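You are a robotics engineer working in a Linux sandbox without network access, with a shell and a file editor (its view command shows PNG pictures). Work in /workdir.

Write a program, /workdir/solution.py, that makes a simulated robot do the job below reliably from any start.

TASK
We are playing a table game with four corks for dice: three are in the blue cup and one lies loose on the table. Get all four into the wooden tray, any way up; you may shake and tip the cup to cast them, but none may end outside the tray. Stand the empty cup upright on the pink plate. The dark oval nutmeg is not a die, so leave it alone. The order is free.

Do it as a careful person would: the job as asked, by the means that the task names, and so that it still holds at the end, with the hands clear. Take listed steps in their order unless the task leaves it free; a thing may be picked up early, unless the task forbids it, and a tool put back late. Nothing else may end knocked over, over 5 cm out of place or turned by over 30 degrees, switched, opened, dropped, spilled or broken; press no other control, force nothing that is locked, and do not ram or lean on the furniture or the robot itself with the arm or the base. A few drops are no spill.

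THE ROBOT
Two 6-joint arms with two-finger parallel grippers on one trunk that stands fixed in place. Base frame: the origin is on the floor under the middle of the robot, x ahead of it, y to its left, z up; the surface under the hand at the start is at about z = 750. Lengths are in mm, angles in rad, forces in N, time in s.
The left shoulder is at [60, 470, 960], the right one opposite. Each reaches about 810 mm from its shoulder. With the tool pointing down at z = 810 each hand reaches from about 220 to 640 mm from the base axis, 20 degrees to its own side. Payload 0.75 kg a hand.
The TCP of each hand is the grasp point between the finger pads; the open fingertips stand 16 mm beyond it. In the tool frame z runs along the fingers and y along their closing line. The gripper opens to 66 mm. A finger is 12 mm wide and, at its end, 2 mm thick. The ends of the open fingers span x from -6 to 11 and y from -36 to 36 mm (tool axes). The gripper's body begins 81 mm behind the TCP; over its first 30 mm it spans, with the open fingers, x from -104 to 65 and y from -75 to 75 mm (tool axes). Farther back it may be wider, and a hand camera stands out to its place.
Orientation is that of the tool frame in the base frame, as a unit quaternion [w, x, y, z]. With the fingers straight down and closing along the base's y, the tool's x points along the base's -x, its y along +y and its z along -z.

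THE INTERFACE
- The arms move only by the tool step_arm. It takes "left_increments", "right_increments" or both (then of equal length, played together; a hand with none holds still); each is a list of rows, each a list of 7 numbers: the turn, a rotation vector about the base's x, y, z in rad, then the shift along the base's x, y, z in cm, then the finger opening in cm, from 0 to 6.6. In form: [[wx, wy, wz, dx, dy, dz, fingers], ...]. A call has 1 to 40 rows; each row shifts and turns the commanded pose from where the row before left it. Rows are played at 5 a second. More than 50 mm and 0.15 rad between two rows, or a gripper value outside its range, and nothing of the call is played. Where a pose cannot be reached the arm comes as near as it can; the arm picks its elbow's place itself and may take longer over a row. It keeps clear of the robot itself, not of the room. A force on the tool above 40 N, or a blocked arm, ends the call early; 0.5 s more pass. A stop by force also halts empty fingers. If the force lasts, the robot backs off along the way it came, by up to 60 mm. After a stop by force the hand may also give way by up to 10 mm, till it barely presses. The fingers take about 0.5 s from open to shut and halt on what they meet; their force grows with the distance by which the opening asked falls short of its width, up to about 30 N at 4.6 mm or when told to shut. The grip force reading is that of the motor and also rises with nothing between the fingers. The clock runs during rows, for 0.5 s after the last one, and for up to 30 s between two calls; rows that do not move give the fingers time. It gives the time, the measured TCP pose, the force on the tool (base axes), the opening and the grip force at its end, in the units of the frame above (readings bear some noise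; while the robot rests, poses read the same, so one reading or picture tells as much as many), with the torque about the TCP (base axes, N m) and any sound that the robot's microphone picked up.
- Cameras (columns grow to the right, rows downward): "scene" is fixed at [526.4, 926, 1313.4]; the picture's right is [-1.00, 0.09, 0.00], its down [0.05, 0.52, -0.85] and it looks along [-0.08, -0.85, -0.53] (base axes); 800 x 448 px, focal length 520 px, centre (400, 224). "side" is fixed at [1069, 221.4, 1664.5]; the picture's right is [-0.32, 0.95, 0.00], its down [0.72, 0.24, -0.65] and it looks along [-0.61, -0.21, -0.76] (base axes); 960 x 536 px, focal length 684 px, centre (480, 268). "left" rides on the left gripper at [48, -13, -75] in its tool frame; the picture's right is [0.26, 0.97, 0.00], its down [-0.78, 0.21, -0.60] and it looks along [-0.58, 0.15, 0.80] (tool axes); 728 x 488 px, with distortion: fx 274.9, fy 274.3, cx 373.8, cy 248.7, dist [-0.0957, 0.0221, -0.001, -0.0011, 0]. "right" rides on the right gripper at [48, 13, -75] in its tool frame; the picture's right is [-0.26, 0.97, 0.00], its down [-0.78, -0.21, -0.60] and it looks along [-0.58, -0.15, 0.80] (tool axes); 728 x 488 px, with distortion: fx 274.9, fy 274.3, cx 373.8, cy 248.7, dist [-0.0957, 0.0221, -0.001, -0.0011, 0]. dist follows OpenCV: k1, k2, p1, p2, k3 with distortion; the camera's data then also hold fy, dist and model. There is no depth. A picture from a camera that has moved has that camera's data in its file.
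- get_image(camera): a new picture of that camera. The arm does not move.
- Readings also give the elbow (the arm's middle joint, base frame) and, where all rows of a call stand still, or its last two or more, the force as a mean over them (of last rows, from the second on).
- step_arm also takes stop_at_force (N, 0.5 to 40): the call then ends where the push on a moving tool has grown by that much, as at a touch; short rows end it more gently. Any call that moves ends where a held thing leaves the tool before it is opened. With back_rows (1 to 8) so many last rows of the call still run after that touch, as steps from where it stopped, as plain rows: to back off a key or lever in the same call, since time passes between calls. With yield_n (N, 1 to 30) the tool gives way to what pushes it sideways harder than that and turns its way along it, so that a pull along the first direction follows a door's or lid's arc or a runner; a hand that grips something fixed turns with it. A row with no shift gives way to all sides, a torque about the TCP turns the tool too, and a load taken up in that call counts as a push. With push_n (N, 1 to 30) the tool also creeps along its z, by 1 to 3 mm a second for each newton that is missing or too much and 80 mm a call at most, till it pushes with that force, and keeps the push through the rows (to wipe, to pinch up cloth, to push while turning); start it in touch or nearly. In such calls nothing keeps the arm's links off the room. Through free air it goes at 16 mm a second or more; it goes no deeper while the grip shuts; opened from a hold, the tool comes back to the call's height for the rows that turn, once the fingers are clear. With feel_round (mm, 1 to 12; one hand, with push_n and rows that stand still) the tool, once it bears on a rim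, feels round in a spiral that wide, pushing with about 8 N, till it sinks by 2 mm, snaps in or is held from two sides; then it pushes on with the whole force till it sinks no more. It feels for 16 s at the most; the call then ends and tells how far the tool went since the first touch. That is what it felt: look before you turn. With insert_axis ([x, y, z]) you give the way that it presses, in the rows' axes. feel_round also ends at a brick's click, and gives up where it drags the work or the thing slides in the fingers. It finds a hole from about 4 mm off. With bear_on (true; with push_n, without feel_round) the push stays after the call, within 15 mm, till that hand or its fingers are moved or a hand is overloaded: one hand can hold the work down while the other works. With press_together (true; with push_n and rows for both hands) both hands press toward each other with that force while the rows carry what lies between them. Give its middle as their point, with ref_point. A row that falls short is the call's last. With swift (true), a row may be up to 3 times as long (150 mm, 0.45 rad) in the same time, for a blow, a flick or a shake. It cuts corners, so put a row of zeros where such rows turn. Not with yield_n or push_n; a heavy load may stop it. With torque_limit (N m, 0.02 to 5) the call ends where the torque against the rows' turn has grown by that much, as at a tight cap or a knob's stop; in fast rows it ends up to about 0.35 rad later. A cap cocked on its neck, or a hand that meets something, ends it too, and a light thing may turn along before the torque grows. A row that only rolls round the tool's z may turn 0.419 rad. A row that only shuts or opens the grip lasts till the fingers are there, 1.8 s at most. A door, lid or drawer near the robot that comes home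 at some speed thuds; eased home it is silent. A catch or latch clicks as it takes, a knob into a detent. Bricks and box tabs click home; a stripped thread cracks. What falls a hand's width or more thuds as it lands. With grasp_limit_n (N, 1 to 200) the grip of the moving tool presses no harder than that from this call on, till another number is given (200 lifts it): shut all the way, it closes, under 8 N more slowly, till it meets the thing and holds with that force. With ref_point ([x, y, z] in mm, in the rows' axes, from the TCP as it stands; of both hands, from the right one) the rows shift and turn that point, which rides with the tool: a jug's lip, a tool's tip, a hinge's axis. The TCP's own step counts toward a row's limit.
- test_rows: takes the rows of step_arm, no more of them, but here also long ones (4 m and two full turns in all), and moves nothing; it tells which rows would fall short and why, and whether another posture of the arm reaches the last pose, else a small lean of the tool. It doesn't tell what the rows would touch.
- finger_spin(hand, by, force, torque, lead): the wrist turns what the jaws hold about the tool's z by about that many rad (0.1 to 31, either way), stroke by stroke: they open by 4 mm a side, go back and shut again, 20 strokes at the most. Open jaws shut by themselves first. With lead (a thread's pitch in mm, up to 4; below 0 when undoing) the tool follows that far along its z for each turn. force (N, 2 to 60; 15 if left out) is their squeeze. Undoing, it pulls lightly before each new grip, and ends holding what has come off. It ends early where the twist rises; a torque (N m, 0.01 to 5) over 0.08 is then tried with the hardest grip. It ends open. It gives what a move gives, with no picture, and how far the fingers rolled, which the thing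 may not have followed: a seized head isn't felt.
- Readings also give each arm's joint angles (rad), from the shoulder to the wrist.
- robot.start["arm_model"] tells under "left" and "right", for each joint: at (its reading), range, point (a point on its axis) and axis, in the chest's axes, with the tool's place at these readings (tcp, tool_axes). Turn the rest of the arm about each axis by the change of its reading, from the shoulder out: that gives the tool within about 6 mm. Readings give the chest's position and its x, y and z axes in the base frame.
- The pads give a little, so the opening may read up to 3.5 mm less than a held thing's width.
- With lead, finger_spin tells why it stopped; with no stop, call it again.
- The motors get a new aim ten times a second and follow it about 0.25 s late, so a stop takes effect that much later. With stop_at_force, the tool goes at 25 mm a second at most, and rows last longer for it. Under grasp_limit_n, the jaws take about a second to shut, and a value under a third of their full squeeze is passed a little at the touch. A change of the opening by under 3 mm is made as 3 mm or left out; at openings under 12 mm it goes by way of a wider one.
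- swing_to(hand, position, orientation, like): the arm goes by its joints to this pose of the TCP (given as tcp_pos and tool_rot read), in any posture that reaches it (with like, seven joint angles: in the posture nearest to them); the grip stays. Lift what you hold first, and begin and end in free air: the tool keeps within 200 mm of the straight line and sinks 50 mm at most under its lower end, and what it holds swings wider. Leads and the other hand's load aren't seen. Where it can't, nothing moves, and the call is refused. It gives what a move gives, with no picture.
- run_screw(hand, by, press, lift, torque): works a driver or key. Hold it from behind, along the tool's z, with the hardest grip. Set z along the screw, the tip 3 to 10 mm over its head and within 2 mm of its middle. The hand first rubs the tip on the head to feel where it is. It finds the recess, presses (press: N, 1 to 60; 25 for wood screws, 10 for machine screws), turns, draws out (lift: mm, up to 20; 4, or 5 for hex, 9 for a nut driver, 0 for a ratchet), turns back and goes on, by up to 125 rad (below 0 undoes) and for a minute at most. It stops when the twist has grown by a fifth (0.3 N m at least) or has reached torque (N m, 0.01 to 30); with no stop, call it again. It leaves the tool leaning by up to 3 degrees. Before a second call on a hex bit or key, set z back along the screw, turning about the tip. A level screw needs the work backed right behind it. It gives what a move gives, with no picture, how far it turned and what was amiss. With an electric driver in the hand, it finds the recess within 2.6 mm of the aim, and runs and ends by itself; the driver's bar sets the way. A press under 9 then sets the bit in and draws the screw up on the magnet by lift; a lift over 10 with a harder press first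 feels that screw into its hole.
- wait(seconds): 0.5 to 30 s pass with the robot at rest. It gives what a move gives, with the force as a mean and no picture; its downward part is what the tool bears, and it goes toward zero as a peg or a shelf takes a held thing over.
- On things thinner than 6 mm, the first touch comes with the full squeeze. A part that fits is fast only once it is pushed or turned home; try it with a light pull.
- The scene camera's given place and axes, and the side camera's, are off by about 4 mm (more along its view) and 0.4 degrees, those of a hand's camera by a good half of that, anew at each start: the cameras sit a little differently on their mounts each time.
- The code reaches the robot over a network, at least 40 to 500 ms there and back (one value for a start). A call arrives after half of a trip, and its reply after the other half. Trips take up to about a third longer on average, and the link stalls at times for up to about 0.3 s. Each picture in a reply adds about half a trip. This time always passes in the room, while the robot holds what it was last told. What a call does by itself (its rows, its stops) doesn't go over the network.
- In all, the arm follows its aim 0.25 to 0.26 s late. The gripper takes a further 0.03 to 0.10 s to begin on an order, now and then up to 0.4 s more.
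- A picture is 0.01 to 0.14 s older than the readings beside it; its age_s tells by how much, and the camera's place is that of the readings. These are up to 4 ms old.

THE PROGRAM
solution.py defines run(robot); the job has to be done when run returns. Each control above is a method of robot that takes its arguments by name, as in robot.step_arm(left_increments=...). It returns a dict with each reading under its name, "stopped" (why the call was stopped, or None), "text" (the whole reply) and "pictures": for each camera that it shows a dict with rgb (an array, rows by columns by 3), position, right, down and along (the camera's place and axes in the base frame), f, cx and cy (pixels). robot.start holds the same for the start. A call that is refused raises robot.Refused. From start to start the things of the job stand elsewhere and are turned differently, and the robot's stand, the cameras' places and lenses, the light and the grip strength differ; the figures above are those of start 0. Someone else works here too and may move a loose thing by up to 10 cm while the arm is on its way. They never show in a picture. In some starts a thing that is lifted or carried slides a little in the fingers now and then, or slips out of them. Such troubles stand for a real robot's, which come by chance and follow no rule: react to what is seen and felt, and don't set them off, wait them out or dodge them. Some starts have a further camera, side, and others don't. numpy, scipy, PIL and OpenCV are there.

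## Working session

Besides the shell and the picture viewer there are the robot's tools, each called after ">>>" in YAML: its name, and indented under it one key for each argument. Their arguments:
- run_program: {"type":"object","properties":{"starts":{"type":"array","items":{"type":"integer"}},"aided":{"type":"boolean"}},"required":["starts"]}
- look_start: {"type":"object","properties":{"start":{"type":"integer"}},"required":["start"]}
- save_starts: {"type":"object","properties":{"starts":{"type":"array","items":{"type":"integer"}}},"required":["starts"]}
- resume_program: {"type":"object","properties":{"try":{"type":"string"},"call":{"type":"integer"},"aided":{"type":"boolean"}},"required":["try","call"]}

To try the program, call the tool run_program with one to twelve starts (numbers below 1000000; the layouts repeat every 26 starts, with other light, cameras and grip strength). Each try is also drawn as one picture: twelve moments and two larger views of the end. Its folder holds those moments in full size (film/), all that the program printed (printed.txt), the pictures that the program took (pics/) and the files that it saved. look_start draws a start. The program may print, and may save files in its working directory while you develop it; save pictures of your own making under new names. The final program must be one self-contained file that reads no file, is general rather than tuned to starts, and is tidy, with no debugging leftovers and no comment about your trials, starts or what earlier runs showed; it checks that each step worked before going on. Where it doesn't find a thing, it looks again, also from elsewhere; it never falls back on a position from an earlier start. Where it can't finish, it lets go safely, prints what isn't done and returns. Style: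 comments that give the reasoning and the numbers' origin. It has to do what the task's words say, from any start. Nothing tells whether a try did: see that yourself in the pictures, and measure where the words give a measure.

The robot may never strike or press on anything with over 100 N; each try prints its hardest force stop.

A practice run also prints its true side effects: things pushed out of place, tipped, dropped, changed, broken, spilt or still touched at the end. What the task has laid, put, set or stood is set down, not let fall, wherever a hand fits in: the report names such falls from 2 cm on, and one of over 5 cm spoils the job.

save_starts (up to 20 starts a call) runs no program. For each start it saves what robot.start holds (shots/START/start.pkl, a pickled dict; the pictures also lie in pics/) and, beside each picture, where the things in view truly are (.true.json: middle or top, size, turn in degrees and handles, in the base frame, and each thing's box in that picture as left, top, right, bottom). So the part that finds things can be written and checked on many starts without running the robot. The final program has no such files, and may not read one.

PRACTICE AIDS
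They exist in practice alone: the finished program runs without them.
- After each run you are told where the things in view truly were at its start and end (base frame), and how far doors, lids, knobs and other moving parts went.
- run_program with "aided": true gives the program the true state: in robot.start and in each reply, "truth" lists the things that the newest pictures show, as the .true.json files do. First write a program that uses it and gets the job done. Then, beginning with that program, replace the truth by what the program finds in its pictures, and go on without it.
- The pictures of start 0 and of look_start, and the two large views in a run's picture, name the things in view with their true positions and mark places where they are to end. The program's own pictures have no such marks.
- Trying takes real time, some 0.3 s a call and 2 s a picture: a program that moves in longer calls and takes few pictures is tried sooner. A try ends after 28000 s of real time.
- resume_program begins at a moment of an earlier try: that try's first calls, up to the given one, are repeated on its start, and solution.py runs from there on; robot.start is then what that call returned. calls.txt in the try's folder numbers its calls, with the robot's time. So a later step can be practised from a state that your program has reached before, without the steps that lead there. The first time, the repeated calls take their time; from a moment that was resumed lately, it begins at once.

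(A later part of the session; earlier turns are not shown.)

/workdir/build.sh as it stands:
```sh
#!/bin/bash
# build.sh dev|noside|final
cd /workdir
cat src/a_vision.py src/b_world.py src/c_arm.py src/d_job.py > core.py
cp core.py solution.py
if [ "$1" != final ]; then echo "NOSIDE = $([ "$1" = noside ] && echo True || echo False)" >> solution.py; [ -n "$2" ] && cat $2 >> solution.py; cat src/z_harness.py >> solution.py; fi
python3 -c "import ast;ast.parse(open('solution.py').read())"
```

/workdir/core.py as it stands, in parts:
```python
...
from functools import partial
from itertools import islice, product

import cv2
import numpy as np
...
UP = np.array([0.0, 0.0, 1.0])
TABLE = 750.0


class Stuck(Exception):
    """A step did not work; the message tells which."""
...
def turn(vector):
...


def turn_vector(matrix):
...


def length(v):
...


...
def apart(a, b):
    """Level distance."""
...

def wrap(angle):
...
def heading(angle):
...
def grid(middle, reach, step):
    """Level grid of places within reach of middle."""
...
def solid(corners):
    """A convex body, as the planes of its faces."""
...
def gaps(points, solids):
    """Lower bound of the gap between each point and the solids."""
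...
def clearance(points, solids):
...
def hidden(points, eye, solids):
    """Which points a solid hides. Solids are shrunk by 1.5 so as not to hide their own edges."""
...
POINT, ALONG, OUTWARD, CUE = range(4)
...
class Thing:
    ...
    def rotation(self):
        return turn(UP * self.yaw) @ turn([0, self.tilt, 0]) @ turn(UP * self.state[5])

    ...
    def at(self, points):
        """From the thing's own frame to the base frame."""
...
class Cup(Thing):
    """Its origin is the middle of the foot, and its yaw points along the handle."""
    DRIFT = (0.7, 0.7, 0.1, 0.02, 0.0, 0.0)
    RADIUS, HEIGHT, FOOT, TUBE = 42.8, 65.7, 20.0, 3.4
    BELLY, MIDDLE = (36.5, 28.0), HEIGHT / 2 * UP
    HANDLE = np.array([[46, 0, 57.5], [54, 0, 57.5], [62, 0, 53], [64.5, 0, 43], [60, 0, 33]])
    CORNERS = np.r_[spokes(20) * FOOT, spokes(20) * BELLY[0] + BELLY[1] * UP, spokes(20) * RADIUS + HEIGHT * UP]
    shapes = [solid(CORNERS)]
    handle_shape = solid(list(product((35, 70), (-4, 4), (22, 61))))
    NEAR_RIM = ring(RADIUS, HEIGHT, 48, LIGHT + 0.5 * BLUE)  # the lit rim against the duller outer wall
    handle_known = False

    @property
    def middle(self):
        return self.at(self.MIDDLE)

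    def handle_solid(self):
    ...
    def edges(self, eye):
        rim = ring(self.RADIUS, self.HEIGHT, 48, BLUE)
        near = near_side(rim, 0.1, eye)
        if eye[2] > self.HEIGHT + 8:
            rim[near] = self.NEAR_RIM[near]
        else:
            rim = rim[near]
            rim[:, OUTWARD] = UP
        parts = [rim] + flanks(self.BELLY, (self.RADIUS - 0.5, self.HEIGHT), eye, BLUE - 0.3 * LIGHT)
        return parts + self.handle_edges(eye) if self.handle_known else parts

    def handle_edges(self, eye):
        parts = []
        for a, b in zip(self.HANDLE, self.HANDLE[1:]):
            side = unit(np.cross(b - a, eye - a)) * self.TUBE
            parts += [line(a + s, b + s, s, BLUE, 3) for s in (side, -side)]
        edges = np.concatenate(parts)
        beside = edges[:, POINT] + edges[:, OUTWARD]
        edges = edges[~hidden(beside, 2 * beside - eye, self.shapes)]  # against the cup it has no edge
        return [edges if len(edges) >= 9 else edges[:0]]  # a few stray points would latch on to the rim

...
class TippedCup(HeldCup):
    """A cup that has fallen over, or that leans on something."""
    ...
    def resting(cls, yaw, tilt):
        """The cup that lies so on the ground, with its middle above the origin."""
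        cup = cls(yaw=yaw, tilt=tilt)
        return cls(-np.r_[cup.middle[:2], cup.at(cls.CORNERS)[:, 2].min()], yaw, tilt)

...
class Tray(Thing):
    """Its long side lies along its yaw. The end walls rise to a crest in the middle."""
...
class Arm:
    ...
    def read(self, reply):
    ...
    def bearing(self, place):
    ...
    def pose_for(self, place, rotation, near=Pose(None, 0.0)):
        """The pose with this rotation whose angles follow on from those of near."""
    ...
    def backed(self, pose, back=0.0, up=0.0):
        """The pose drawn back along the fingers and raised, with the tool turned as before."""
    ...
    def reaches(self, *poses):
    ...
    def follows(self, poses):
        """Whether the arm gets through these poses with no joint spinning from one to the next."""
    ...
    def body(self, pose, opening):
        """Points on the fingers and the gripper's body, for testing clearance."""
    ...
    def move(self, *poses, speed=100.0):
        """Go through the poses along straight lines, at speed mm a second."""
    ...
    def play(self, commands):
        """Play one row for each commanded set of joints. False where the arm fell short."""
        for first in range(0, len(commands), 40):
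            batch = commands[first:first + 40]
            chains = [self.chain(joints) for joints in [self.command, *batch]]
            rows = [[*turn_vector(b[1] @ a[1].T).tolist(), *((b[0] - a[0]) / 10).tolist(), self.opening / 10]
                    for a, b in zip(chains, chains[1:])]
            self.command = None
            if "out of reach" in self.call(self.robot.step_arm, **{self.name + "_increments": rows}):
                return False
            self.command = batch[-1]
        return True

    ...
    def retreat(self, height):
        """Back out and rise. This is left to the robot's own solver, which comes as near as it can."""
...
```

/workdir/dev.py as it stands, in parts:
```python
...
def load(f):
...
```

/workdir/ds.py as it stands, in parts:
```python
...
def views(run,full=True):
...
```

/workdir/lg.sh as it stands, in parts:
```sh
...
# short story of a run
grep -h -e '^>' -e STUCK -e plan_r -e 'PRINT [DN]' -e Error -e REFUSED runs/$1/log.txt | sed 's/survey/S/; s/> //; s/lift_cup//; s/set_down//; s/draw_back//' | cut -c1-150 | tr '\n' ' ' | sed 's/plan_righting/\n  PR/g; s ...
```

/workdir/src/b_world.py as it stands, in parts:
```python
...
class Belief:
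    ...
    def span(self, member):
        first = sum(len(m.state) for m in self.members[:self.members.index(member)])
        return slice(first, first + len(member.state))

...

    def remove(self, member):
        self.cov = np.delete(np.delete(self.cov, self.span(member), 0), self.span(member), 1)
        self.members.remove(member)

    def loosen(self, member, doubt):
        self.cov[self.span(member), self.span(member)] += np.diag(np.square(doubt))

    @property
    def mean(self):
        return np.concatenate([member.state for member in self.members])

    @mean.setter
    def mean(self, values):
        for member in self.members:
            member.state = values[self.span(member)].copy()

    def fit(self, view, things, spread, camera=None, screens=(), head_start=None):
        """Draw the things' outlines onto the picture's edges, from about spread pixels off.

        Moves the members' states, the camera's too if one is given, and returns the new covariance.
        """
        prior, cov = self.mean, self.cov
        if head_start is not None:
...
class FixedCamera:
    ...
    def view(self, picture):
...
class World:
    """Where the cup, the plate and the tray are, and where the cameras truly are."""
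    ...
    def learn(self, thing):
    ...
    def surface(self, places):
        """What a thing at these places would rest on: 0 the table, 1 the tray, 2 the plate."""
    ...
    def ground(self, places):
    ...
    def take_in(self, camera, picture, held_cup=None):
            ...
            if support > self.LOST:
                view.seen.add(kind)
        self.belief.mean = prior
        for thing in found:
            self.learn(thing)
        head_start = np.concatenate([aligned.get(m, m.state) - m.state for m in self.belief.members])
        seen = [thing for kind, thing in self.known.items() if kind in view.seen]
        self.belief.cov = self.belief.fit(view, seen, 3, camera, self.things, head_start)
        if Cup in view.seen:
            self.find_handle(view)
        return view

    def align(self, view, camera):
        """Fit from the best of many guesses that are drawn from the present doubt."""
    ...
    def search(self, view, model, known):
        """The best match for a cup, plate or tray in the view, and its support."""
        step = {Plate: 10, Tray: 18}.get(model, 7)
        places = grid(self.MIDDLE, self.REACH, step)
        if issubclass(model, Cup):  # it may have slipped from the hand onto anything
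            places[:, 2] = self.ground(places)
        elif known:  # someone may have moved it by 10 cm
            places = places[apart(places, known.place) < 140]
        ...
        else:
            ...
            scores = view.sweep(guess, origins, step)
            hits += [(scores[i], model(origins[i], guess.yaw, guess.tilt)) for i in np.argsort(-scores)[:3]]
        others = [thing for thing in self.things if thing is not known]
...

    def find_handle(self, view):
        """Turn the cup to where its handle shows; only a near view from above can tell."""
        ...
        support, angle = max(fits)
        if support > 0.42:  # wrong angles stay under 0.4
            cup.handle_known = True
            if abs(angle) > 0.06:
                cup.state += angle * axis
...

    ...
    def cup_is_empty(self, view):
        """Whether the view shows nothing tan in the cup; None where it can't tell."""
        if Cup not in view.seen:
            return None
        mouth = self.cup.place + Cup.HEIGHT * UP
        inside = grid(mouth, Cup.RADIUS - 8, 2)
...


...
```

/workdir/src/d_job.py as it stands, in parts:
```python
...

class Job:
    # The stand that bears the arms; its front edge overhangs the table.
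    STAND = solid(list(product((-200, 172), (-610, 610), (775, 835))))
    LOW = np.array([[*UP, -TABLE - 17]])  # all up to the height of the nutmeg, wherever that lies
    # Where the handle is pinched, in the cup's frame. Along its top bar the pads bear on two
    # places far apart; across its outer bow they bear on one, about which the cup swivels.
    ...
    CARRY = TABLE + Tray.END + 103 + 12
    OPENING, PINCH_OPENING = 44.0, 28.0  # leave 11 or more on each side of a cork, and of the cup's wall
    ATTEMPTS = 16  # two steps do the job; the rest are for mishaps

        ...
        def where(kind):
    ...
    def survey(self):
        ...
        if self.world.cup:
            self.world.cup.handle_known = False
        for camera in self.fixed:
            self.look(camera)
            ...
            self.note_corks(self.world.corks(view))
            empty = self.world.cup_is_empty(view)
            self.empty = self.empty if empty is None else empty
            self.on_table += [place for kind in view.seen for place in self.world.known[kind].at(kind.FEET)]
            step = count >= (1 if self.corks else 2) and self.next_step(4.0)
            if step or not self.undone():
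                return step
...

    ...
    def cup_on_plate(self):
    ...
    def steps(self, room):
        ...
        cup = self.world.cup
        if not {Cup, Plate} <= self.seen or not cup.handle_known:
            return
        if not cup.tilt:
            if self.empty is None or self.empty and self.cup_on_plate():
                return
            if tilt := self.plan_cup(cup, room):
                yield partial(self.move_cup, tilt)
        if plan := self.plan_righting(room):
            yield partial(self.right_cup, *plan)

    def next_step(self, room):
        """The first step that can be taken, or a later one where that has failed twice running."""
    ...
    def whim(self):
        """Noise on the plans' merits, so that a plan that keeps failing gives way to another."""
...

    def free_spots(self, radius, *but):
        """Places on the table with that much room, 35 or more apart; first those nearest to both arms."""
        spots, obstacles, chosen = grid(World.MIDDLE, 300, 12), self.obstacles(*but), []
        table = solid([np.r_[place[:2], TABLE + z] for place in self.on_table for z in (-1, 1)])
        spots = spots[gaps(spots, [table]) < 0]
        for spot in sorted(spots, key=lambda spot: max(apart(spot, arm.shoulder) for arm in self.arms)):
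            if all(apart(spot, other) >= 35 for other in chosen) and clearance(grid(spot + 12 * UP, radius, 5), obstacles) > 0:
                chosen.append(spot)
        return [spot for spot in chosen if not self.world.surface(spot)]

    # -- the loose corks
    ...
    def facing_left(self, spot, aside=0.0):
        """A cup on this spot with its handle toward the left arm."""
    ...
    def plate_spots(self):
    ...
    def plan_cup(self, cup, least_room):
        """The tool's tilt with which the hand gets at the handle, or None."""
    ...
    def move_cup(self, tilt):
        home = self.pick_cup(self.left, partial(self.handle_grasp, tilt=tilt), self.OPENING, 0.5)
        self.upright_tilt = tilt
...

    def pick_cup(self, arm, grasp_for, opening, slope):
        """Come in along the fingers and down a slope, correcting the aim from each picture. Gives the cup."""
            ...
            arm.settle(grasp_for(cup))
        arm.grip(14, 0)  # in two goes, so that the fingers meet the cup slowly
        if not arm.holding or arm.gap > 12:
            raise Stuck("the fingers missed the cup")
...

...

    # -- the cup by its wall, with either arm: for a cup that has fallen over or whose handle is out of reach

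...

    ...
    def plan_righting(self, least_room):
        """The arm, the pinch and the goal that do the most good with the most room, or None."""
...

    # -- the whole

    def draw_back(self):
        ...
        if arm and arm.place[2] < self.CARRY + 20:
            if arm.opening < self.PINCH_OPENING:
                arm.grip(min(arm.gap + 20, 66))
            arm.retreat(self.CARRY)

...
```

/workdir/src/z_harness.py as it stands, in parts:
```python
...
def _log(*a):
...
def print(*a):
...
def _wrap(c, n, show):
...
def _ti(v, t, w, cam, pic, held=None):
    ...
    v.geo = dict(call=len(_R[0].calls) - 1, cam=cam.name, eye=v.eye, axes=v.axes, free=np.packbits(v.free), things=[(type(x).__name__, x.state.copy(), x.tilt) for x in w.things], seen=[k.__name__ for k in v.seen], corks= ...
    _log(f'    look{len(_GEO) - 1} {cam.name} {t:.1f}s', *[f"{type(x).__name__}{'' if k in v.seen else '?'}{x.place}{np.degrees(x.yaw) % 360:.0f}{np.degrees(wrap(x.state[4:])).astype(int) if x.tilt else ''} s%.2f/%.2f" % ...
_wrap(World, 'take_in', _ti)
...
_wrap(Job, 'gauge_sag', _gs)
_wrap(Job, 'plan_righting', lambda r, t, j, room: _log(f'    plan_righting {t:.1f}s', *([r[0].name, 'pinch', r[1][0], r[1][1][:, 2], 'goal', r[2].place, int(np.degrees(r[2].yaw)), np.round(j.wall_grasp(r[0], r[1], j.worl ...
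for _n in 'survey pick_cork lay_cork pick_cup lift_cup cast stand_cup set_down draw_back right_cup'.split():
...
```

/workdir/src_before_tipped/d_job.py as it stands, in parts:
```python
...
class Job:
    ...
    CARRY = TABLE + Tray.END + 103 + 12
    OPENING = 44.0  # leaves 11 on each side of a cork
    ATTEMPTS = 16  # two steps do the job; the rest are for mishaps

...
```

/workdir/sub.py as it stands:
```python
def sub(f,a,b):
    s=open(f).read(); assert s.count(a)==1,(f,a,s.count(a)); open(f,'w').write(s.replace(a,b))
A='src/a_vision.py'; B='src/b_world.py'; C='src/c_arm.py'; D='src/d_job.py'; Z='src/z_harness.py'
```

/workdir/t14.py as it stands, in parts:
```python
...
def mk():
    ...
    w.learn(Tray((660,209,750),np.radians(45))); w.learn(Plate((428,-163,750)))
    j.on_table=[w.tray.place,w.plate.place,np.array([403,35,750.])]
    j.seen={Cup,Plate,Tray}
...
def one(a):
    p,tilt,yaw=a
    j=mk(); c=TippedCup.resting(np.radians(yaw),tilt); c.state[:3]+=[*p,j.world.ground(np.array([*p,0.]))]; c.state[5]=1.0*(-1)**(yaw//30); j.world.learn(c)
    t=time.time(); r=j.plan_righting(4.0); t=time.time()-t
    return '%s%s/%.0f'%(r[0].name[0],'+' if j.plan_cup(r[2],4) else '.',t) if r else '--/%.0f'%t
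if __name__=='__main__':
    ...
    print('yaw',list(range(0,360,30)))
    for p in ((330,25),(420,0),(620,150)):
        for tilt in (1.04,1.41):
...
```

View /workdir/v/m.jpg

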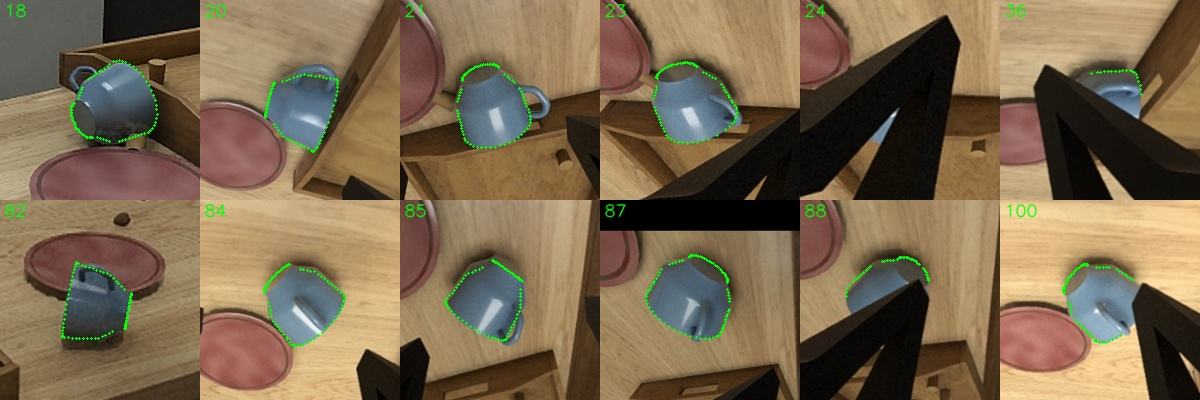

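```bash
cd /workdir && for s in 1 4; do grep -B13 -A1 '^  .*held thing left' runs/016_start$s/log.txt | sed 's/Tray.*Plate[^ ]*[^s]*s[0-9./]* //; s/cork[^;]*; //g' | cut -c1-120; echo; done; grep -B3 'STUCK cast practice' runs/016_start1/log.txt | cut -c1-170; grep -m1 -n 'cork 362 262' runs/016_start1/log.txt | cut -c1-50;  grep -n 'STUCK cast practice' runs/016_start1/log.txt; grep -h -B5 'STUCK pick_cup the cup is not' runs/016_start*/log.txt | grep look |  sed 's/Tray.*Plate[^ ]*[^s]*s[0-9./]* //'
```

```text
> pick_cup
  172 swing l t309.9 [339 127 921] q [ 32  13 132 -67 -49  35] F [11 -9 -7] gap 66.1  
  173 step_ l t311.2 [339 127 892] q [ 32  19 133 -61 -54  25] F [ 4 -3  6] gap 44.0  
    look58 left 0.2s Cup[372.2  -9.6 750.1]101 s0.91/1.00 H
  175 step_ l t313.2 [349  87 852] q [ 37  29 126 -53 -53  20] F [-9 10  6] gap 44.0  
    look59 left 0.2s Cup[372.1  -9.4 750.1]101 s0.80/1.00 H
  177 step_ l t316.1 [356  47 812] q [ 42  39 117 -47 -52  18] F [-9  8  7] gap 44.0  
    settled [-1.1  0.6 -1.5] at [360.9  49.  808.1] [1.2, -0.43, 0.0]
    look60 left 0.1s Cup[372.1  -9.  750.3]101 s0.73/0.37 H
  179 step_ l t317.8 [356  46 812] q [ 42  39 117 -47 -52  18] F [-7  8  7] gap 14.0  
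  180 step_ l t319.1 [356  46 812] q [ 42  39 117 -47 -52  18] F [-4  6  7] gap 5.3  
      TRUE teac 372 2 783 0 101;
> lift_cup
  181 step_ l t321.1 [356  47 837] q [ 42  35 118 -50 -50  21] F [ 0  0 -2] gap 0.0 stopped in row 5 (left hand): the he
      TRUE teac 370 5 783 0 99;

  131 step_ l t244.6 [322  47 853] q [ 59  28 129   2 -46  -1] F [-4  8  8] gap 44.0  
    look50 left 0.2s Cup[360.4 -44.7 750. ]120 s0.89/1.00 H
  133 step_ l t247.5 [342  11 811] q [ 59  39 118   2 -46   0] F [-4  9  8] gap 44.0  
    settled [0.6 0.5 0.4] at [330.3   6.6 808. ] [1.2, 0.0, 0.0]
    look51 left 0.1s Cup[360.4 -44.3 750. ]120 s0.81/0.39 H
  135 step_ l t249.2 [342  10 811] q [ 59  39 118   2 -46  -1] F [-4  9  6] gap 14.0  
  136 step_ l t250.5 [342  10 811] q [ 59  39 118   2 -46  -1] F [-5  9  6] gap 5.4  
      TRUE teac 354 -37 783 0 120;
> lift_cup
  137 step_ l t252.2 [341  13 831] q [ 59  35 119   2 -43   0] F [  5 -10 -15] gap 5.4  
      TRUE teac 353 -34 802 1 120;
    sag 0.2s upright 1.20 best s0.76 rest 0.04 tw 0.00
    look52 left 0.1s 
  139 step_ l t255.5 [341  10 909] q [ 59  22 120   1 -31   0] F [ 2 -1  1] gap 0.0 stopped in row 8 (left hand): the he
      TRUE teac 366 -24 795 60 93;

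      TRUE cork 307 2 760 86 170; cork 445 -49 800 78 -22; cork 458 -25 794 78 -22; teac 457 -23 817 51 106;
  49 step_ l t78.7 [442 -11 866] q [ 51  41  68   0  44 -45] F [ 5 -6  5] gap 40.3  ['heard: thud, thud']
      TRUE cork 362 262 10 86 -28; cork 440 -60 772 62 -23; cork 456 -35 765 87 -35; teac 453 -30 795 59 110;
< STUCK cast practice drop
86:      TRUE cork 362 262 10 86 -28; cork 440 -60
87:< STUCK cast practice drop
    look28 right 1.1s TippedCup[425.  -12.1 770.7]297[60  0] s0.89/0.73 
    look54 right 1.0s TippedCup[483.9  34.2 766.7]256[  59 -155] s0.78/0.90 H
```

```bash
cd /workdir && cat > t19.py <<'EOF'
import pickle,glob,sys,numpy as np
from scipy.spatial.transform import Rotation as R
np.set_printoptions(precision=0,suppress=True)
n={'cork':0,'teacup':0}
for run in sorted(sum([glob.glob(g) for g in sys.argv[1:]],[])):
    try: calls=pickle.load(open(run+'/rec.pkl','rb'))[1]
    except Exception: continue
    for h in ('left','right'):
        last=None
        for i,(nm,kw,o) in enumerate(calls):
            if not isinstance(o,dict) or 't' not in o or h+'_increments' not in kw: continue
            if kw[h+'_increments'][-1][6]>0: last=None; continue
            tcp=np.array(o[h+'_tcp_pos']); M=R.from_quat(np.roll(o[h+'_tool_rot'],-1)).as_matrix(); g=o[h+'_finger_gap']
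            kind=last[0] if last else 'cork' if g>12 else 'teacup'
            T=[t for t in o.get('truth') or [] if t['name']==kind]
            if not T: continue
            t=min(T,key=lambda t:np.linalg.norm(t['centre']-tcp)); p=((t['handles'][0] if kind=='teacup' else t['centre'])-tcp)@M
            if not last and np.linalg.norm(p)>40: continue
            if not last: n[kind]+=1
            if last and (np.linalg.norm(p-last[1])>3.5 or o['stopped']): print(run[5:],i,kind,p-last[1],'tilt',last[2],t['tilt'],'gap',last[3],g,'rows',len(kw[h+'_increments']),'LEFT' if o['stopped'] else '')
            last=(kind,p,t['tilt'],g)
print(n)
EOF
python3 t19.py 'runs/01[1-6]_*' | grep -v 'tilt [0-9] 1[23][0-9] \|tilt 1[23][0-9] [0-9] ' | tail -50
```

```text
012_start12 19 cork [-2. -2. -4.] tilt 0 0 gap 18.1 18.1 rows 16 
012_start12 22 cork [0. 5. 1.] tilt 0 0 gap 18.1 18.1 rows 9 
012_start14 18 cork [-1.  3.  1.] tilt 0 0 gap 18.2 18.2 rows 17 
012_start14 55 teacup [-1. -3. -2.] tilt 1 1 gap 5.5 5.5 rows 9 
012_start15 20 cork [-2. -2. -6.] tilt 1 1 gap 17.7 16.9 rows 9 
012_start15 42 teacup [145. -98.  41.] tilt 0 61 gap 5.4 0.0 rows 10 LEFT
012_start15 109 cork [ 2. -2. -3.] tilt 177 166 gap 16.8 16.6 rows 9 
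012_start15 78 cork [-0.  6.  0.] tilt 179 179 gap 19.9 19.9 rows 7 
012_start16 17 teacup [-0.  4.  2.] tilt 1 0 gap 5.5 5.5 rows 10 
012_start16 24 teacup [-1. -5. -0.] tilt 1 11 gap 5.5 5.5 rows 3 
012_start16 25 teacup [ 9. 52. -1.] tilt 11 143 gap 5.5 5.5 rows 31 
012_start16 26 teacup [ -9. -52.  -0.] tilt 143 11 gap 5.5 5.5 rows 27 
012_start16 30 teacup [-1.  3.  2.] tilt 11 1 gap 5.5 5.5 rows 14 
012_start16 73 cork [-0. -4. -1.] tilt 0 0 gap 18.6 18.6 rows 9 
012_start17 30 teacup [-0.  2. -4.] tilt 1 1 gap 5.4 5.4 rows 16 
014_start24 18 cork [ 2. -1. -3.] tilt 1 0 gap 18.3 17.9 rows 19 
014_start25 20 cork [-2.  3.  4.] tilt 0 0 gap 18.5 18.5 rows 13 
014_start27 30 teacup [71. -4. -2.] tilt 0 0 gap 5.7 0.0 rows 10 LEFT
014_start29 14 cork [-1.  5.  0.] tilt 0 0 gap 18.1 18.1 rows 7 
014_start29 60 teacup [ 1. -6. -1.] tilt 8 1 gap 5.5 5.5 rows 8 
015_start1 18 cork [ 2. -4.  1.] tilt 0 1 gap 18.2 18.2 rows 15 
015_start1 43 teacup [ 0. -4. -1.] tilt 0 43 gap 5.3 5.3 rows 14 
015_start1 65 cork [ 6. -3. -3.] tilt 86 83 gap 19.6 18.8 rows 13 
015_start1 112 teacup [14.  1. -1.] tilt 2 7 gap 5.3 0.0 rows 5 LEFT
015_start2 43 teacup [ 5. -2.  1.] tilt 0 49 gap 5.4 5.4 rows 16 
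015_start3 20 cork [-1.  4.  0.] tilt 0 0 gap 18.1 18.1 rows 7 
015_start3 48 teacup [-13.  23.   1.] tilt 0 48 gap 5.5 5.5 rows 12 
015_start4 65 teacup [2. 1. 3.] tilt 2 2 gap 5.4 5.4 rows 10 
015_start4 67 teacup [-1. 10.  1.] tilt 2 49 gap 5.4 5.4 rows 13 
016_start1 21 cork [ 3. -3. -0.] tilt 0 0 gap 18.2 18.2 rows 15 
016_start1 46 teacup [-0. -3. -2.] tilt 0 51 gap 5.3 5.3 rows 15 
016_start1 140 teacup [-4.  3. -0.] tilt 3 33 gap 5.3 5.3 rows 10 
016_start1 180 teacup [25.  1.  6.] tilt 0 0 gap 5.3 0.0 rows 5 LEFT
016_start1 200 teacup [-1. -4.  2.] tilt 0 1 gap 5.3 5.3 rows 9 
016_start2 43 teacup [ 5. -2.  1.] tilt 0 50 gap 5.4 5.4 rows 16 
016_start3 20 cork [-2.  3.  0.] tilt 0 0 gap 18.1 18.1 rows 7 
016_start3 23 cork [-0. -3. -5.] tilt 0 1 gap 18.1 17.8 rows 21 
016_start3 48 teacup [-13.  23.   2.] tilt 0 47 gap 5.5 5.5 rows 12 
016_start3 110 cork [ 0. -3. -4.] tilt 178 178 gap 20.0 20.0 rows 22 
016_start3 221 teacup [0. 5. 1.] tilt 0 0 gap 5.5 5.5 rows 10 
016_start3 233 teacup [ 1. 26.  3.] tilt 3 56 gap 5.5 5.5 rows 14 
016_start4 45 teacup [-3. 10. -0.] tilt 1 53 gap 5.4 5.4 rows 14 
016_start4 138 teacup [36. 32. 44.] tilt 1 60 gap 5.4 0.0 rows 10 LEFT
016_start4 185 teacup [ 8. -0. -1.] tilt 0 8 gap 5.4 5.4 rows 5 
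016_start4 191 teacup [-8. -1. -3.] tilt 12 8 gap 5.4 5.4 rows 20 
016_start4 195 teacup [-0. 31.  0.] tilt 6 158 gap 5.4 5.4 rows 29 
016_start4 196 teacup [ -0. -33.  -0.] tilt 158 7 gap 5.4 5.4 rows 27 
016_start4 199 teacup [-3. 15.  1.] tilt 7 76 gap 5.4 5.4 rows 14 
016_start4 290 cork [-3. -2. -3.] tilt 87 87 gap 19.4 19.4 rows 16 
{'cork': 68, 'teacup': 44}
```

```bash
cd /workdir && python3 - <<'EOF'
from sub import *
sub(A,"    handle_known = False\n","    handle_support = 0.0  # how well the handle has shown; 0 where it hasn't\n")
sub(A,"return parts + self.handle_edges(eye) if self.handle_known else parts","return parts + self.handle_edges(eye) if self.handle_support and not self.tilt else parts")
sub(A,'''        beside = edges[:, POINT] + edges[:, OUTWARD]
        edges = edges[~hidden(beside, 2 * beside - eye, self.shapes)]  # against the cup it has no edge
''','''        # Against the cup it has no edge, and right beside the cup's outline it would borrow that.
        edges = edges[~hidden(edges[:, POINT], 2 * edges[:, POINT] - eye, [self.shapes[0] - [0, 0, 0, 5]])]
''')
sub(A,'''        """The cup that lies so on the ground, with its middle above the origin."""''','''        """The cup that lies so, with its middle above the origin. A handle that doesn't show is on top."""''')
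sub(A,"cup.at(cls.CORNERS)[:, 2].min()], yaw, tilt)","cup.at(cls.CORNERS)[:, 2].min()], yaw, tilt, np.pi)")
sub(B,"model(origins[i], guess.yaw, guess.tilt))","model(origins[i], *guess.state[3:]))")
sub(B,'''        if Cup in view.seen:
            self.find_handle(view)
''','')
sub(B,'''        if support > 0.42:  # wrong angles stay under 0.4
            cup.handle_known = True
''','''        view.hfit, view.hfits = (support, angle), fits
        if support > max(cup.handle_support, 0.35):  # wrong angles stay under 0.3
            cup.handle_support = support
''')
sub(D,"self.world.cup.handle_known = False","self.world.cup.handle_support = 0.0")
sub(D,'''            empty = self.world.cup_is_empty(view)
            self.empty = self.empty if empty is None else empty
''','''            if Cup in view.seen:
                self.world.find_handle(view)
                empty = self.world.cup_is_empty(view)
                self.empty = self.empty if empty is None else empty
''')
sub(B,'''        if Cup not in view.seen:
            return None
        mouth''','''        if self.cup.tilt:
            return None
        mouth''')
sub(D,'''        if not {Cup, Plate} <= self.seen or not cup.handle_known:
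            return
        if not cup.tilt:
            if self.empty is None or self.empty and self.cup_on_plate():
''','''        if not {Cup, Plate} <= self.seen:
            return
        if not cup.tilt:
            if not cup.handle_support or self.empty is None or self.empty and self.cup_on_plate():
''')
sub(D,'''        if plan := self.plan_righting(room):
            yield partial(self.right_cup, *plan)
''','''        if plan := self.plan_shift(self.wall_grips(), self.standing_goals(), room):
            yield partial(self.shift_cup, *plan)
        if cup.tilt and (plan := self.plan_shift(self.foot_grips(), self.lying_goals(), room)):
            yield partial(self.shift_cup, *plan)
''')
sub(D,'''            step = count >= (1 if self.corks else 2) and self.next_step(4.0)
''','''            # The right hand has a look too before a cup is righted, or is moved with no cork in sight.
            plain = self.corks and Cup in self.seen and not self.world.cup.tilt
            step = count >= (1 if plain else 2) and self.next_step(4.0)
''')
sub(D,"home = self.pick_cup(self.left, partial(self.handle_grasp, tilt=tilt), self.OPENING, 0.5)","home = self.pick_cup(self.left, partial(self.handle_grasp, tilt=tilt), 2 * Cup.TUBE, self.OPENING, 0.5)")
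sub(D,"def pick_cup(self, arm, grasp_for, opening, slope):","def pick_cup(self, arm, grasp_for, width, opening, slope):")
sub(D,'''        arm.grip(14, 0)  # in two goes, so that the fingers meet the cup slowly
        if not arm.holding or arm.gap > 12:''','''        arm.grip(width + 8, 0)  # in two goes, so that the fingers meet the cup slowly
        if not arm.holding or abs(arm.gap - width) > 7:''')
sub(D,"    OPENING, PINCH_OPENING = 44.0, 28.0  # leave 11 or more on each side of a cork, and of the cup's wall\n","    OPENING = 44.0  # leaves 11 on each side of a cork\n")
sub(D,"            if arm.opening < self.PINCH_OPENING:\n","            if arm.opening < 20:\n")
sub(D,"    LOW = np.array([[*UP, -TABLE - 17]])  # all up to the height of the nutmeg, wherever that lies\n","")
sub(D,'''class Job:
''','''# A way to hold the cup: the tool's place and rotation in the cup's frame, the width that is held, the
# opening for coming in, and the heights at which the cup's middle may be carried (none to drag it).
Grip = namedtuple("Grip", "place rotation width opening heights")


class Job:
''')
s=open(D).read()
a=s.index("    # -- the cup by its wall"); b=s.index("    # -- the whole")
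s=s[:a]+'''    # -- a cup that has fallen over, or whose handle is out of reach

    @staticmethod
    def wall_grips():
        """Pinches 7 under the rim, well away from the handle, to stand the cup up."""
        for angle, lean, roll in product(np.arange(3, 14) * np.pi / 8, np.linspace(-0.8, 0.8, 5), (-1.57, 1.57)):
            wall = turn(UP * angle) @ turn([0, 0.165, 0])  # the upper cone's slope
            place = (Cup.RADIUS - 1.3) * heading(angle) + Cup.HEIGHT * UP - 7 * wall[:, 2]
            yield 8 * abs(lean), Grip(place, wall @ turn([np.pi + lean, 0, 0]) @ turn(UP * roll), 5.0, 28.0, (95, 145))

    def foot_grips(self):
        """Level grips across the foot, to drag a lying cup round. They are too weak to lift it."""
        for lean, roll in product((0.9, 1.15, 1.4), (0, np.pi)):
            rotation = turn(-UP * self.world.cup.spin) @ turn([0, lean, 0]) @ turn(UP * roll)
            yield -8 * lean, Grip(2 * UP - rotation @ [3, 0, 8], rotation, 44.0, 66.0, ())

    def standing_goals(self):
        """Ways to stand the cup; each further step that it will then need costs 100."""
        cup, plate = self.world.cup, self.plate_spots()[0]
        obstacles = self.obstacles(cup, self.world.plate)
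        for spot, aside in product([plate, *self.free_spots(55, cup)[:4]], np.arange(-7, 9) * np.pi / 8):
            goal = self.facing_left(spot, aside)
            if clearance(goal.at(Cup.SHELL), obstacles) > 8:
                if spot is plate and (self.empty or len(self.corks) >= 4):
                    yield 0, goal
                else:
                    yield (100 if self.plan_cup(goal, 8.0) else 200) + 20 * abs(aside), goal

    def lying_goals(self):
        """Ways to leave the cup lying close by, best with its mouth toward the nearer arm."""
        cup, obstacles = self.world.cup, self.obstacles(self.world.cup)
        middles = grid(cup.middle, 65, 30)
        for middle in middles[self.over_table(middles) | (apart(middles, cup.middle) < 1)]:
            nearer = min(self.arms, key=lambda arm: apart(middle, arm.shoulder))
            for yaw in cup.yaw + np.array([-2.4, -1.8, -1.2, -0.6, 0.6, 1.2, 1.8, 2.4]):
                goal = TippedCup(cup.place, yaw, cup.tilt, cup.spin)
                goal.state[:3] += middle - goal.middle
                room = clearance(goal.at(130 * UP)[None], obstacles)  # in front of the mouth
                yield 30 * abs(wrap(yaw + np.pi - nearer.bearing(middle))) - min(room, 40), goal

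    def hand_room(self, arm, poses, opening, obstacles):
        """The hand's clearance. All but the fingers also stay above the nutmeg's 17, wherever that lies."""
        points = np.array([arm.body(pose, opening) for pose in poses])
        fingers = length(points[0] - poses[0].place) < 40
        heights = points[..., 2] - self.world.ground(points) - np.where(fingers, 0, 17)
        return min(clearance(points.reshape(-1, 3), obstacles), heights.min())

    @staticmethod
    def grip_pose(arm, grip, cup, *near):
        return arm.pose_for(cup.at(grip.place), cup.rotation @ grip.rotation, *near)

    def plan_shift(self, grips, goals, least_room):
        """Grips and goals come with costs. Gives the cheapest arm and grip that work, and the goals; or None."""
        cup, plans = self.world.cup, []
        goals = sorted(((cost + 3 * length(turn_vector(goal.rotation @ cup.rotation.T)), goal) for cost, goal in goals),
                       key=first)
        obstacles = self.obstacles(cup) + [cup.handle_solid()]
        for (grip_cost, grip), arm in product(grips, self.arms):
            poses = [arm.backed(self.grip_pose(arm, grip, cup), *way) for way in ((0, 0), (45, 0), (90, 0), (90, 45))]
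            room = self.hand_room(arm, poses, grip.opening, obstacles)
            if room > least_room and arm.follows(poses):
                grip_cost += self.whim() - min(room, 12)
                plans += [(grip_cost + cost, arm, grip, goal) for cost, goal in goals]
        for _, arm, grip, goal in sorted(plans, key=first):
            if self.shift_path(arm, grip, cup, goal):
                return arm, grip, [goal for _, goal in goals]
        return None

    def shift_path(self, arm, grip, cup, goal):
        """Poses from grasp to release, or None. The cup turns the shortest way, so its mouth never sinks."""
        if not arm.reaches(self.grip_pose(arm, grip, goal)):
            return None
        swing, obstacles = turn_vector(goal.rotation @ cup.rotation.T), self.obstacles(cup)
        for height in grip.heights or [cup.middle[2] - TABLE + 1]:
            poses, gaps_left = [self.grip_pose(arm, grip, cup)], []
            for share in np.linspace(0, 1, 9):
                # It shifts sooner than it turns, to come clear of what it lay against.
                middle = np.r_[(goal.middle + (1 - share) ** 2 * (cup.middle - goal.middle))[:2], TABLE + height]
                rotation = turn(share * swing) @ cup.rotation
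                poses.append(arm.pose_for(middle + rotation @ (grip.place - Cup.MIDDLE), rotation @ grip.rotation, poses[-1]))
                gaps_left.append(clearance(middle + (Cup.SHELL - Cup.MIDDLE) @ rotation.T, obstacles))
            poses.append(self.grip_pose(arm, grip, goal, poses[-1]))
            way = [*poses, arm.backed(poses[-1], 60)]
            if (min(gaps_left) > min(gaps_left[0] - 2, 6) and self.hand_room(arm, way[2:], grip.opening, obstacles) > 2
                    and arm.follows(way)):
                return poses
        return None

    def shift_cup(self, arm, grip, goals):
        cup = self.pick_cup(arm, partial(self.grip_pose, arm, grip), grip.width, grip.opening, 0.0)
        for goal in goals:
            if path := self.shift_path(arm, grip, cup, goal):
                break
        else:
            raise Stuck("the cup can't be turned from this grasp")
        try:
            arm.move(*path[1:-1], speed=60)
            arm.move(arm.backed(path[-1], 0, -1), speed=30)
        except Stuck:
            if arm.holding and grip.heights:
                arm.move(path[1], path[0], speed=40)
            raise
        arm.grip(grip.width + 8, grip.opening)
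        self.world.learn(goal)
        arm.move(arm.backed(path[-1], 60))
        arm.retreat(self.CARRY)

'''+s[b:]
open(D,'w').write(s)
sub(D,'''        spots, obstacles, chosen = grid(World.MIDDLE, 300, 12), self.obstacles(*but), []
        table = solid([np.r_[place[:2], TABLE + z] for place in self.on_table for z in (-1, 1)])
        spots = spots[gaps(spots, [table]) < 0]
''','''        spots, obstacles, chosen = grid(World.MIDDLE, 300, 12), self.obstacles(*but), []
        spots = spots[self.over_table(spots) & (self.world.surface(spots) == 0)]
''')
sub(D,"        return [spot for spot in chosen if not self.world.surface(spot)]\n","        return chosen\n")
sub(D,'''    def free_spots(self''','''    def over_table(self, places):
        """The table's edges aren't known, but it is sure to span the places where things have stood."""
        return gaps(places, [solid([[x, y, z] for x, y, _ in self.on_table for z in (0, 2 * TABLE)])]) < 0

    def free_spots(self''')
sub(A,"    shapes = [solid(CORNERS)]\n","    SHELL = np.r_[CORNERS, HANDLE]\n    shapes = [solid(CORNERS)]\n")
sub(A,'''    @property
    def yaw(self):
        return self.state[3]

    @property
    def tilt(self):
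        return self.state[4]
''','''    yaw = property(lambda self: self.state[3])
    tilt = property(lambda self: self.state[4])
    spin = property(lambda self: self.state[5])
''')
sub(A,'''    @property
    def place(self):
        return self.state[:3].copy()

''','''    place = property(lambda self: self.state[:3].copy())
''')
sub(A,"turn(UP * self.state[5])","turn(UP * self.spin)")
sub(A,"from itertools import islice, product\n","from itertools import islice, product\nfrom operator import itemgetter\n")
sub(A,"TABLE = 750.0\n","TABLE = 750.0\nfirst = itemgetter(0)\n")
import re
for f in (B,D):
    s=open(f).read(); s=re.sub(r"key=lambda (\w+): \1\[0\]\)","key=first)",s); s=re.sub(r"key=lambda (\w+): -\1\[0\]\)","key=first, reverse=True)",s); open(f,'w').write(s)
s=open(C).read().replace("for first in range(0, len(commands), 40):","for start in range(0, len(commands), 40):").replace("commands[first:first + 40]","commands[start:start + 40]"); open(C,'w').write(s)
sub(B,'''        first = sum(len(m.state) for m in self.members[:self.members.index(member)])
        return slice(first, first + len(member.state))''','''        start = sum(len(m.state) for m in self.members[:self.members.index(member)])
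        return slice(start, start + len(member.state))''')
s=open(Z).read()
s=s.replace("'H' if w.cup and w.cup.handle_known else ''","'H%.2f' % w.cup.handle_support if w.cup and w.cup.handle_support else ''").replace("right_cup","shift_cup")
a=s.index("_wrap(Job, 'plan_righting'"); b=s.index("\n",a)
s=s[:a]+"""_wrap(Job, 'plan_shift', lambda r, t, j, *a: _log(f'    plan_righting {t:.1f}s', *([r[0].name, 'grip', r[1].place.round(), r[1].rotation[:, 2], np.round(j.grip_pose(r[0], r[1], j.world.cup)[1:], 2)] if r else [None])))"""+s[b:]
open(Z,'w').write(s)
EOF
./build.sh noside ex/drop.py; cat > t13.py <<'EOF'
from ds import *
import multiprocessing as mp
def one(run):
    out=[]
    for w,v in views(run):
        tt=[t for t in v.truth if t[0]=='teacup']
        if Cup in v.seen and tt:
            v.hfit=None
            w.find_handle(v)
            if v.hfit:
                f=np.array(v.hfits); far=np.abs(wrap(f[:,1]-v.hfit[1]))>0.3
                out.append((run[5:],v.idx,(w.cup.tilt>0)+2*(v.idx==2),v.hfit[0],f[far,0].max(),np.degrees(wrap(np.arctan2(*w.cup.rotation[1::-1,0])-np.radians(tt[0][3]))),w.cup.at(np.array([13.5,0,33]))[2]-tt[0][1][2]))
    return out
if __name__=='__main__':
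    O=sum(mp.Pool(2).map(one,sorted(sum([glob.glob(g) for g in sys.argv[1:]],[]))),[])
    np.set_printoptions(precision=2)
    a=np.array([o[2:] for o in O],float)
    for k in (0,1,2):
        b=a[a[:,0]==k]; n=len(b); b=b[b[:,1]>0.35] if k<2 else b; print(k,n,len(b)); print(np.percentile(b[:,1:],[0,5,25,50,75,95,100],axis=0).T)
EOF
OMP_NUM_THREADS=1 python3 t13.py 'runs/01[456]_*'
python3 - <<'EOF'
s=open('/workdir/t14.py').read()
s=s.replace("j.on_table=[w.tray.place,","j.on_table=[*w.tray.at(Tray.FEET),np.array([330,-20,750.]),")
s=s.replace("t=time.time(); r=j.plan_righting(4.0); t=time.time()-t","t=time.time(); r=j.next_step(4.0); t=time.time()-t; r=r and r.args")
s=s.replace("'+' if j.plan_cup(r[2],4) else '.'","'W' if r[1].heights else 'F'").replace("c.state[5]=1.0*(-1)**(yaw//30)","c.state[5]=[1.2,3.1,-2][yaw//30%3]").replace("((330,25),(420,0),(620,150))","((420,-20),(560,-80),(620,150),(730,170))")
open('/workdir/t14.py','w').write(s)
EOF
OMP_NUM_THREADS=1 timeout 500 python3 t14.py
```

```text
0 114 76
[[   0.36    0.37    0.45    0.56    0.78    0.86    0.92]
 [   0.02    0.09    0.17    0.24    0.29    0.35    0.39]
 [-170.29 -150.43   -0.29    0.04    0.48    1.36  179.72]
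 [  -1.53   -1.35   -0.63   -0.34   -0.03    0.24    0.34]]
1 358 188
[[  0.36   0.42   0.49   0.87   0.91   0.96   0.97]
 [  0.12   0.17   0.25   0.31   0.42   0.49   0.92]
 [-97.85  -1.99  -0.69  -0.01   0.45   2.8  168.83]
 [-13.84  -1.58  -0.39   0.01   0.49   4.03   7.96]]
2 20 20
[[ 0.51  0.52  0.57  0.63  0.74  0.84  0.86]
 [ 0.1   0.1   0.19  0.25  0.32  0.36  0.36]
 [-2.55 -1.76 -0.61 -0.48  0.24  1.21  1.22]
 [-0.71 -0.54 -0.34 -0.24 -0.04  0.14  0.17]]
[305.85 299.91 199.71]
yaw [0, 30, 60, 90, 120, 150, 180, 210, 240, 270, 300, 330]
(420, -20) 1.04 rW/1 lW/1 lW/1 lW/1 lW/1 rW/1 rW/1 lW/1 rW/2 rW/1 rW/1 rW/1
(420, -20) 1.41 rF/1 lW/1 lW/1 lW/2 lW/1 rW/2 rW/1 rW/1 rW/2 rW/1 rW/1 rW/1
(560, -80) 1.04 --/1 --/1 --/1 --/2 rW/2 rW/1 rW/1 rW/1 rW/1 rW/1 rW/1 rW/1
(560, -80) 1.41 rF/1 rF/1 rF/1 rF/1 --/1 lW/1 rW/1 rW/1 rW/1 rW/1 rW/1 --/1
(620, 150) 1.04 --/1 --/1 lW/1 lW/1 lW/1 lW/1 lW/1 lW/1 lW/1 --/1 --/1 --/1
(620, 150) 1.41 lF/1 --/1 --/1 lW/1 lW/1 lW/1 lW/1 lW/1 lW/1 --/1 lF/1 lF/1
(730, 170) 1.04 --/1 --/1 --/1 --/2 lW/1 lW/1 lW/1 lW/1 --/1 --/1 --/1 --/1
(730, 170) 1.41 lF/1 --/1 --/1 --/2 lW/1 lW/6 lW/1 --/1 --/1 --/1 --/1 lF/1
```

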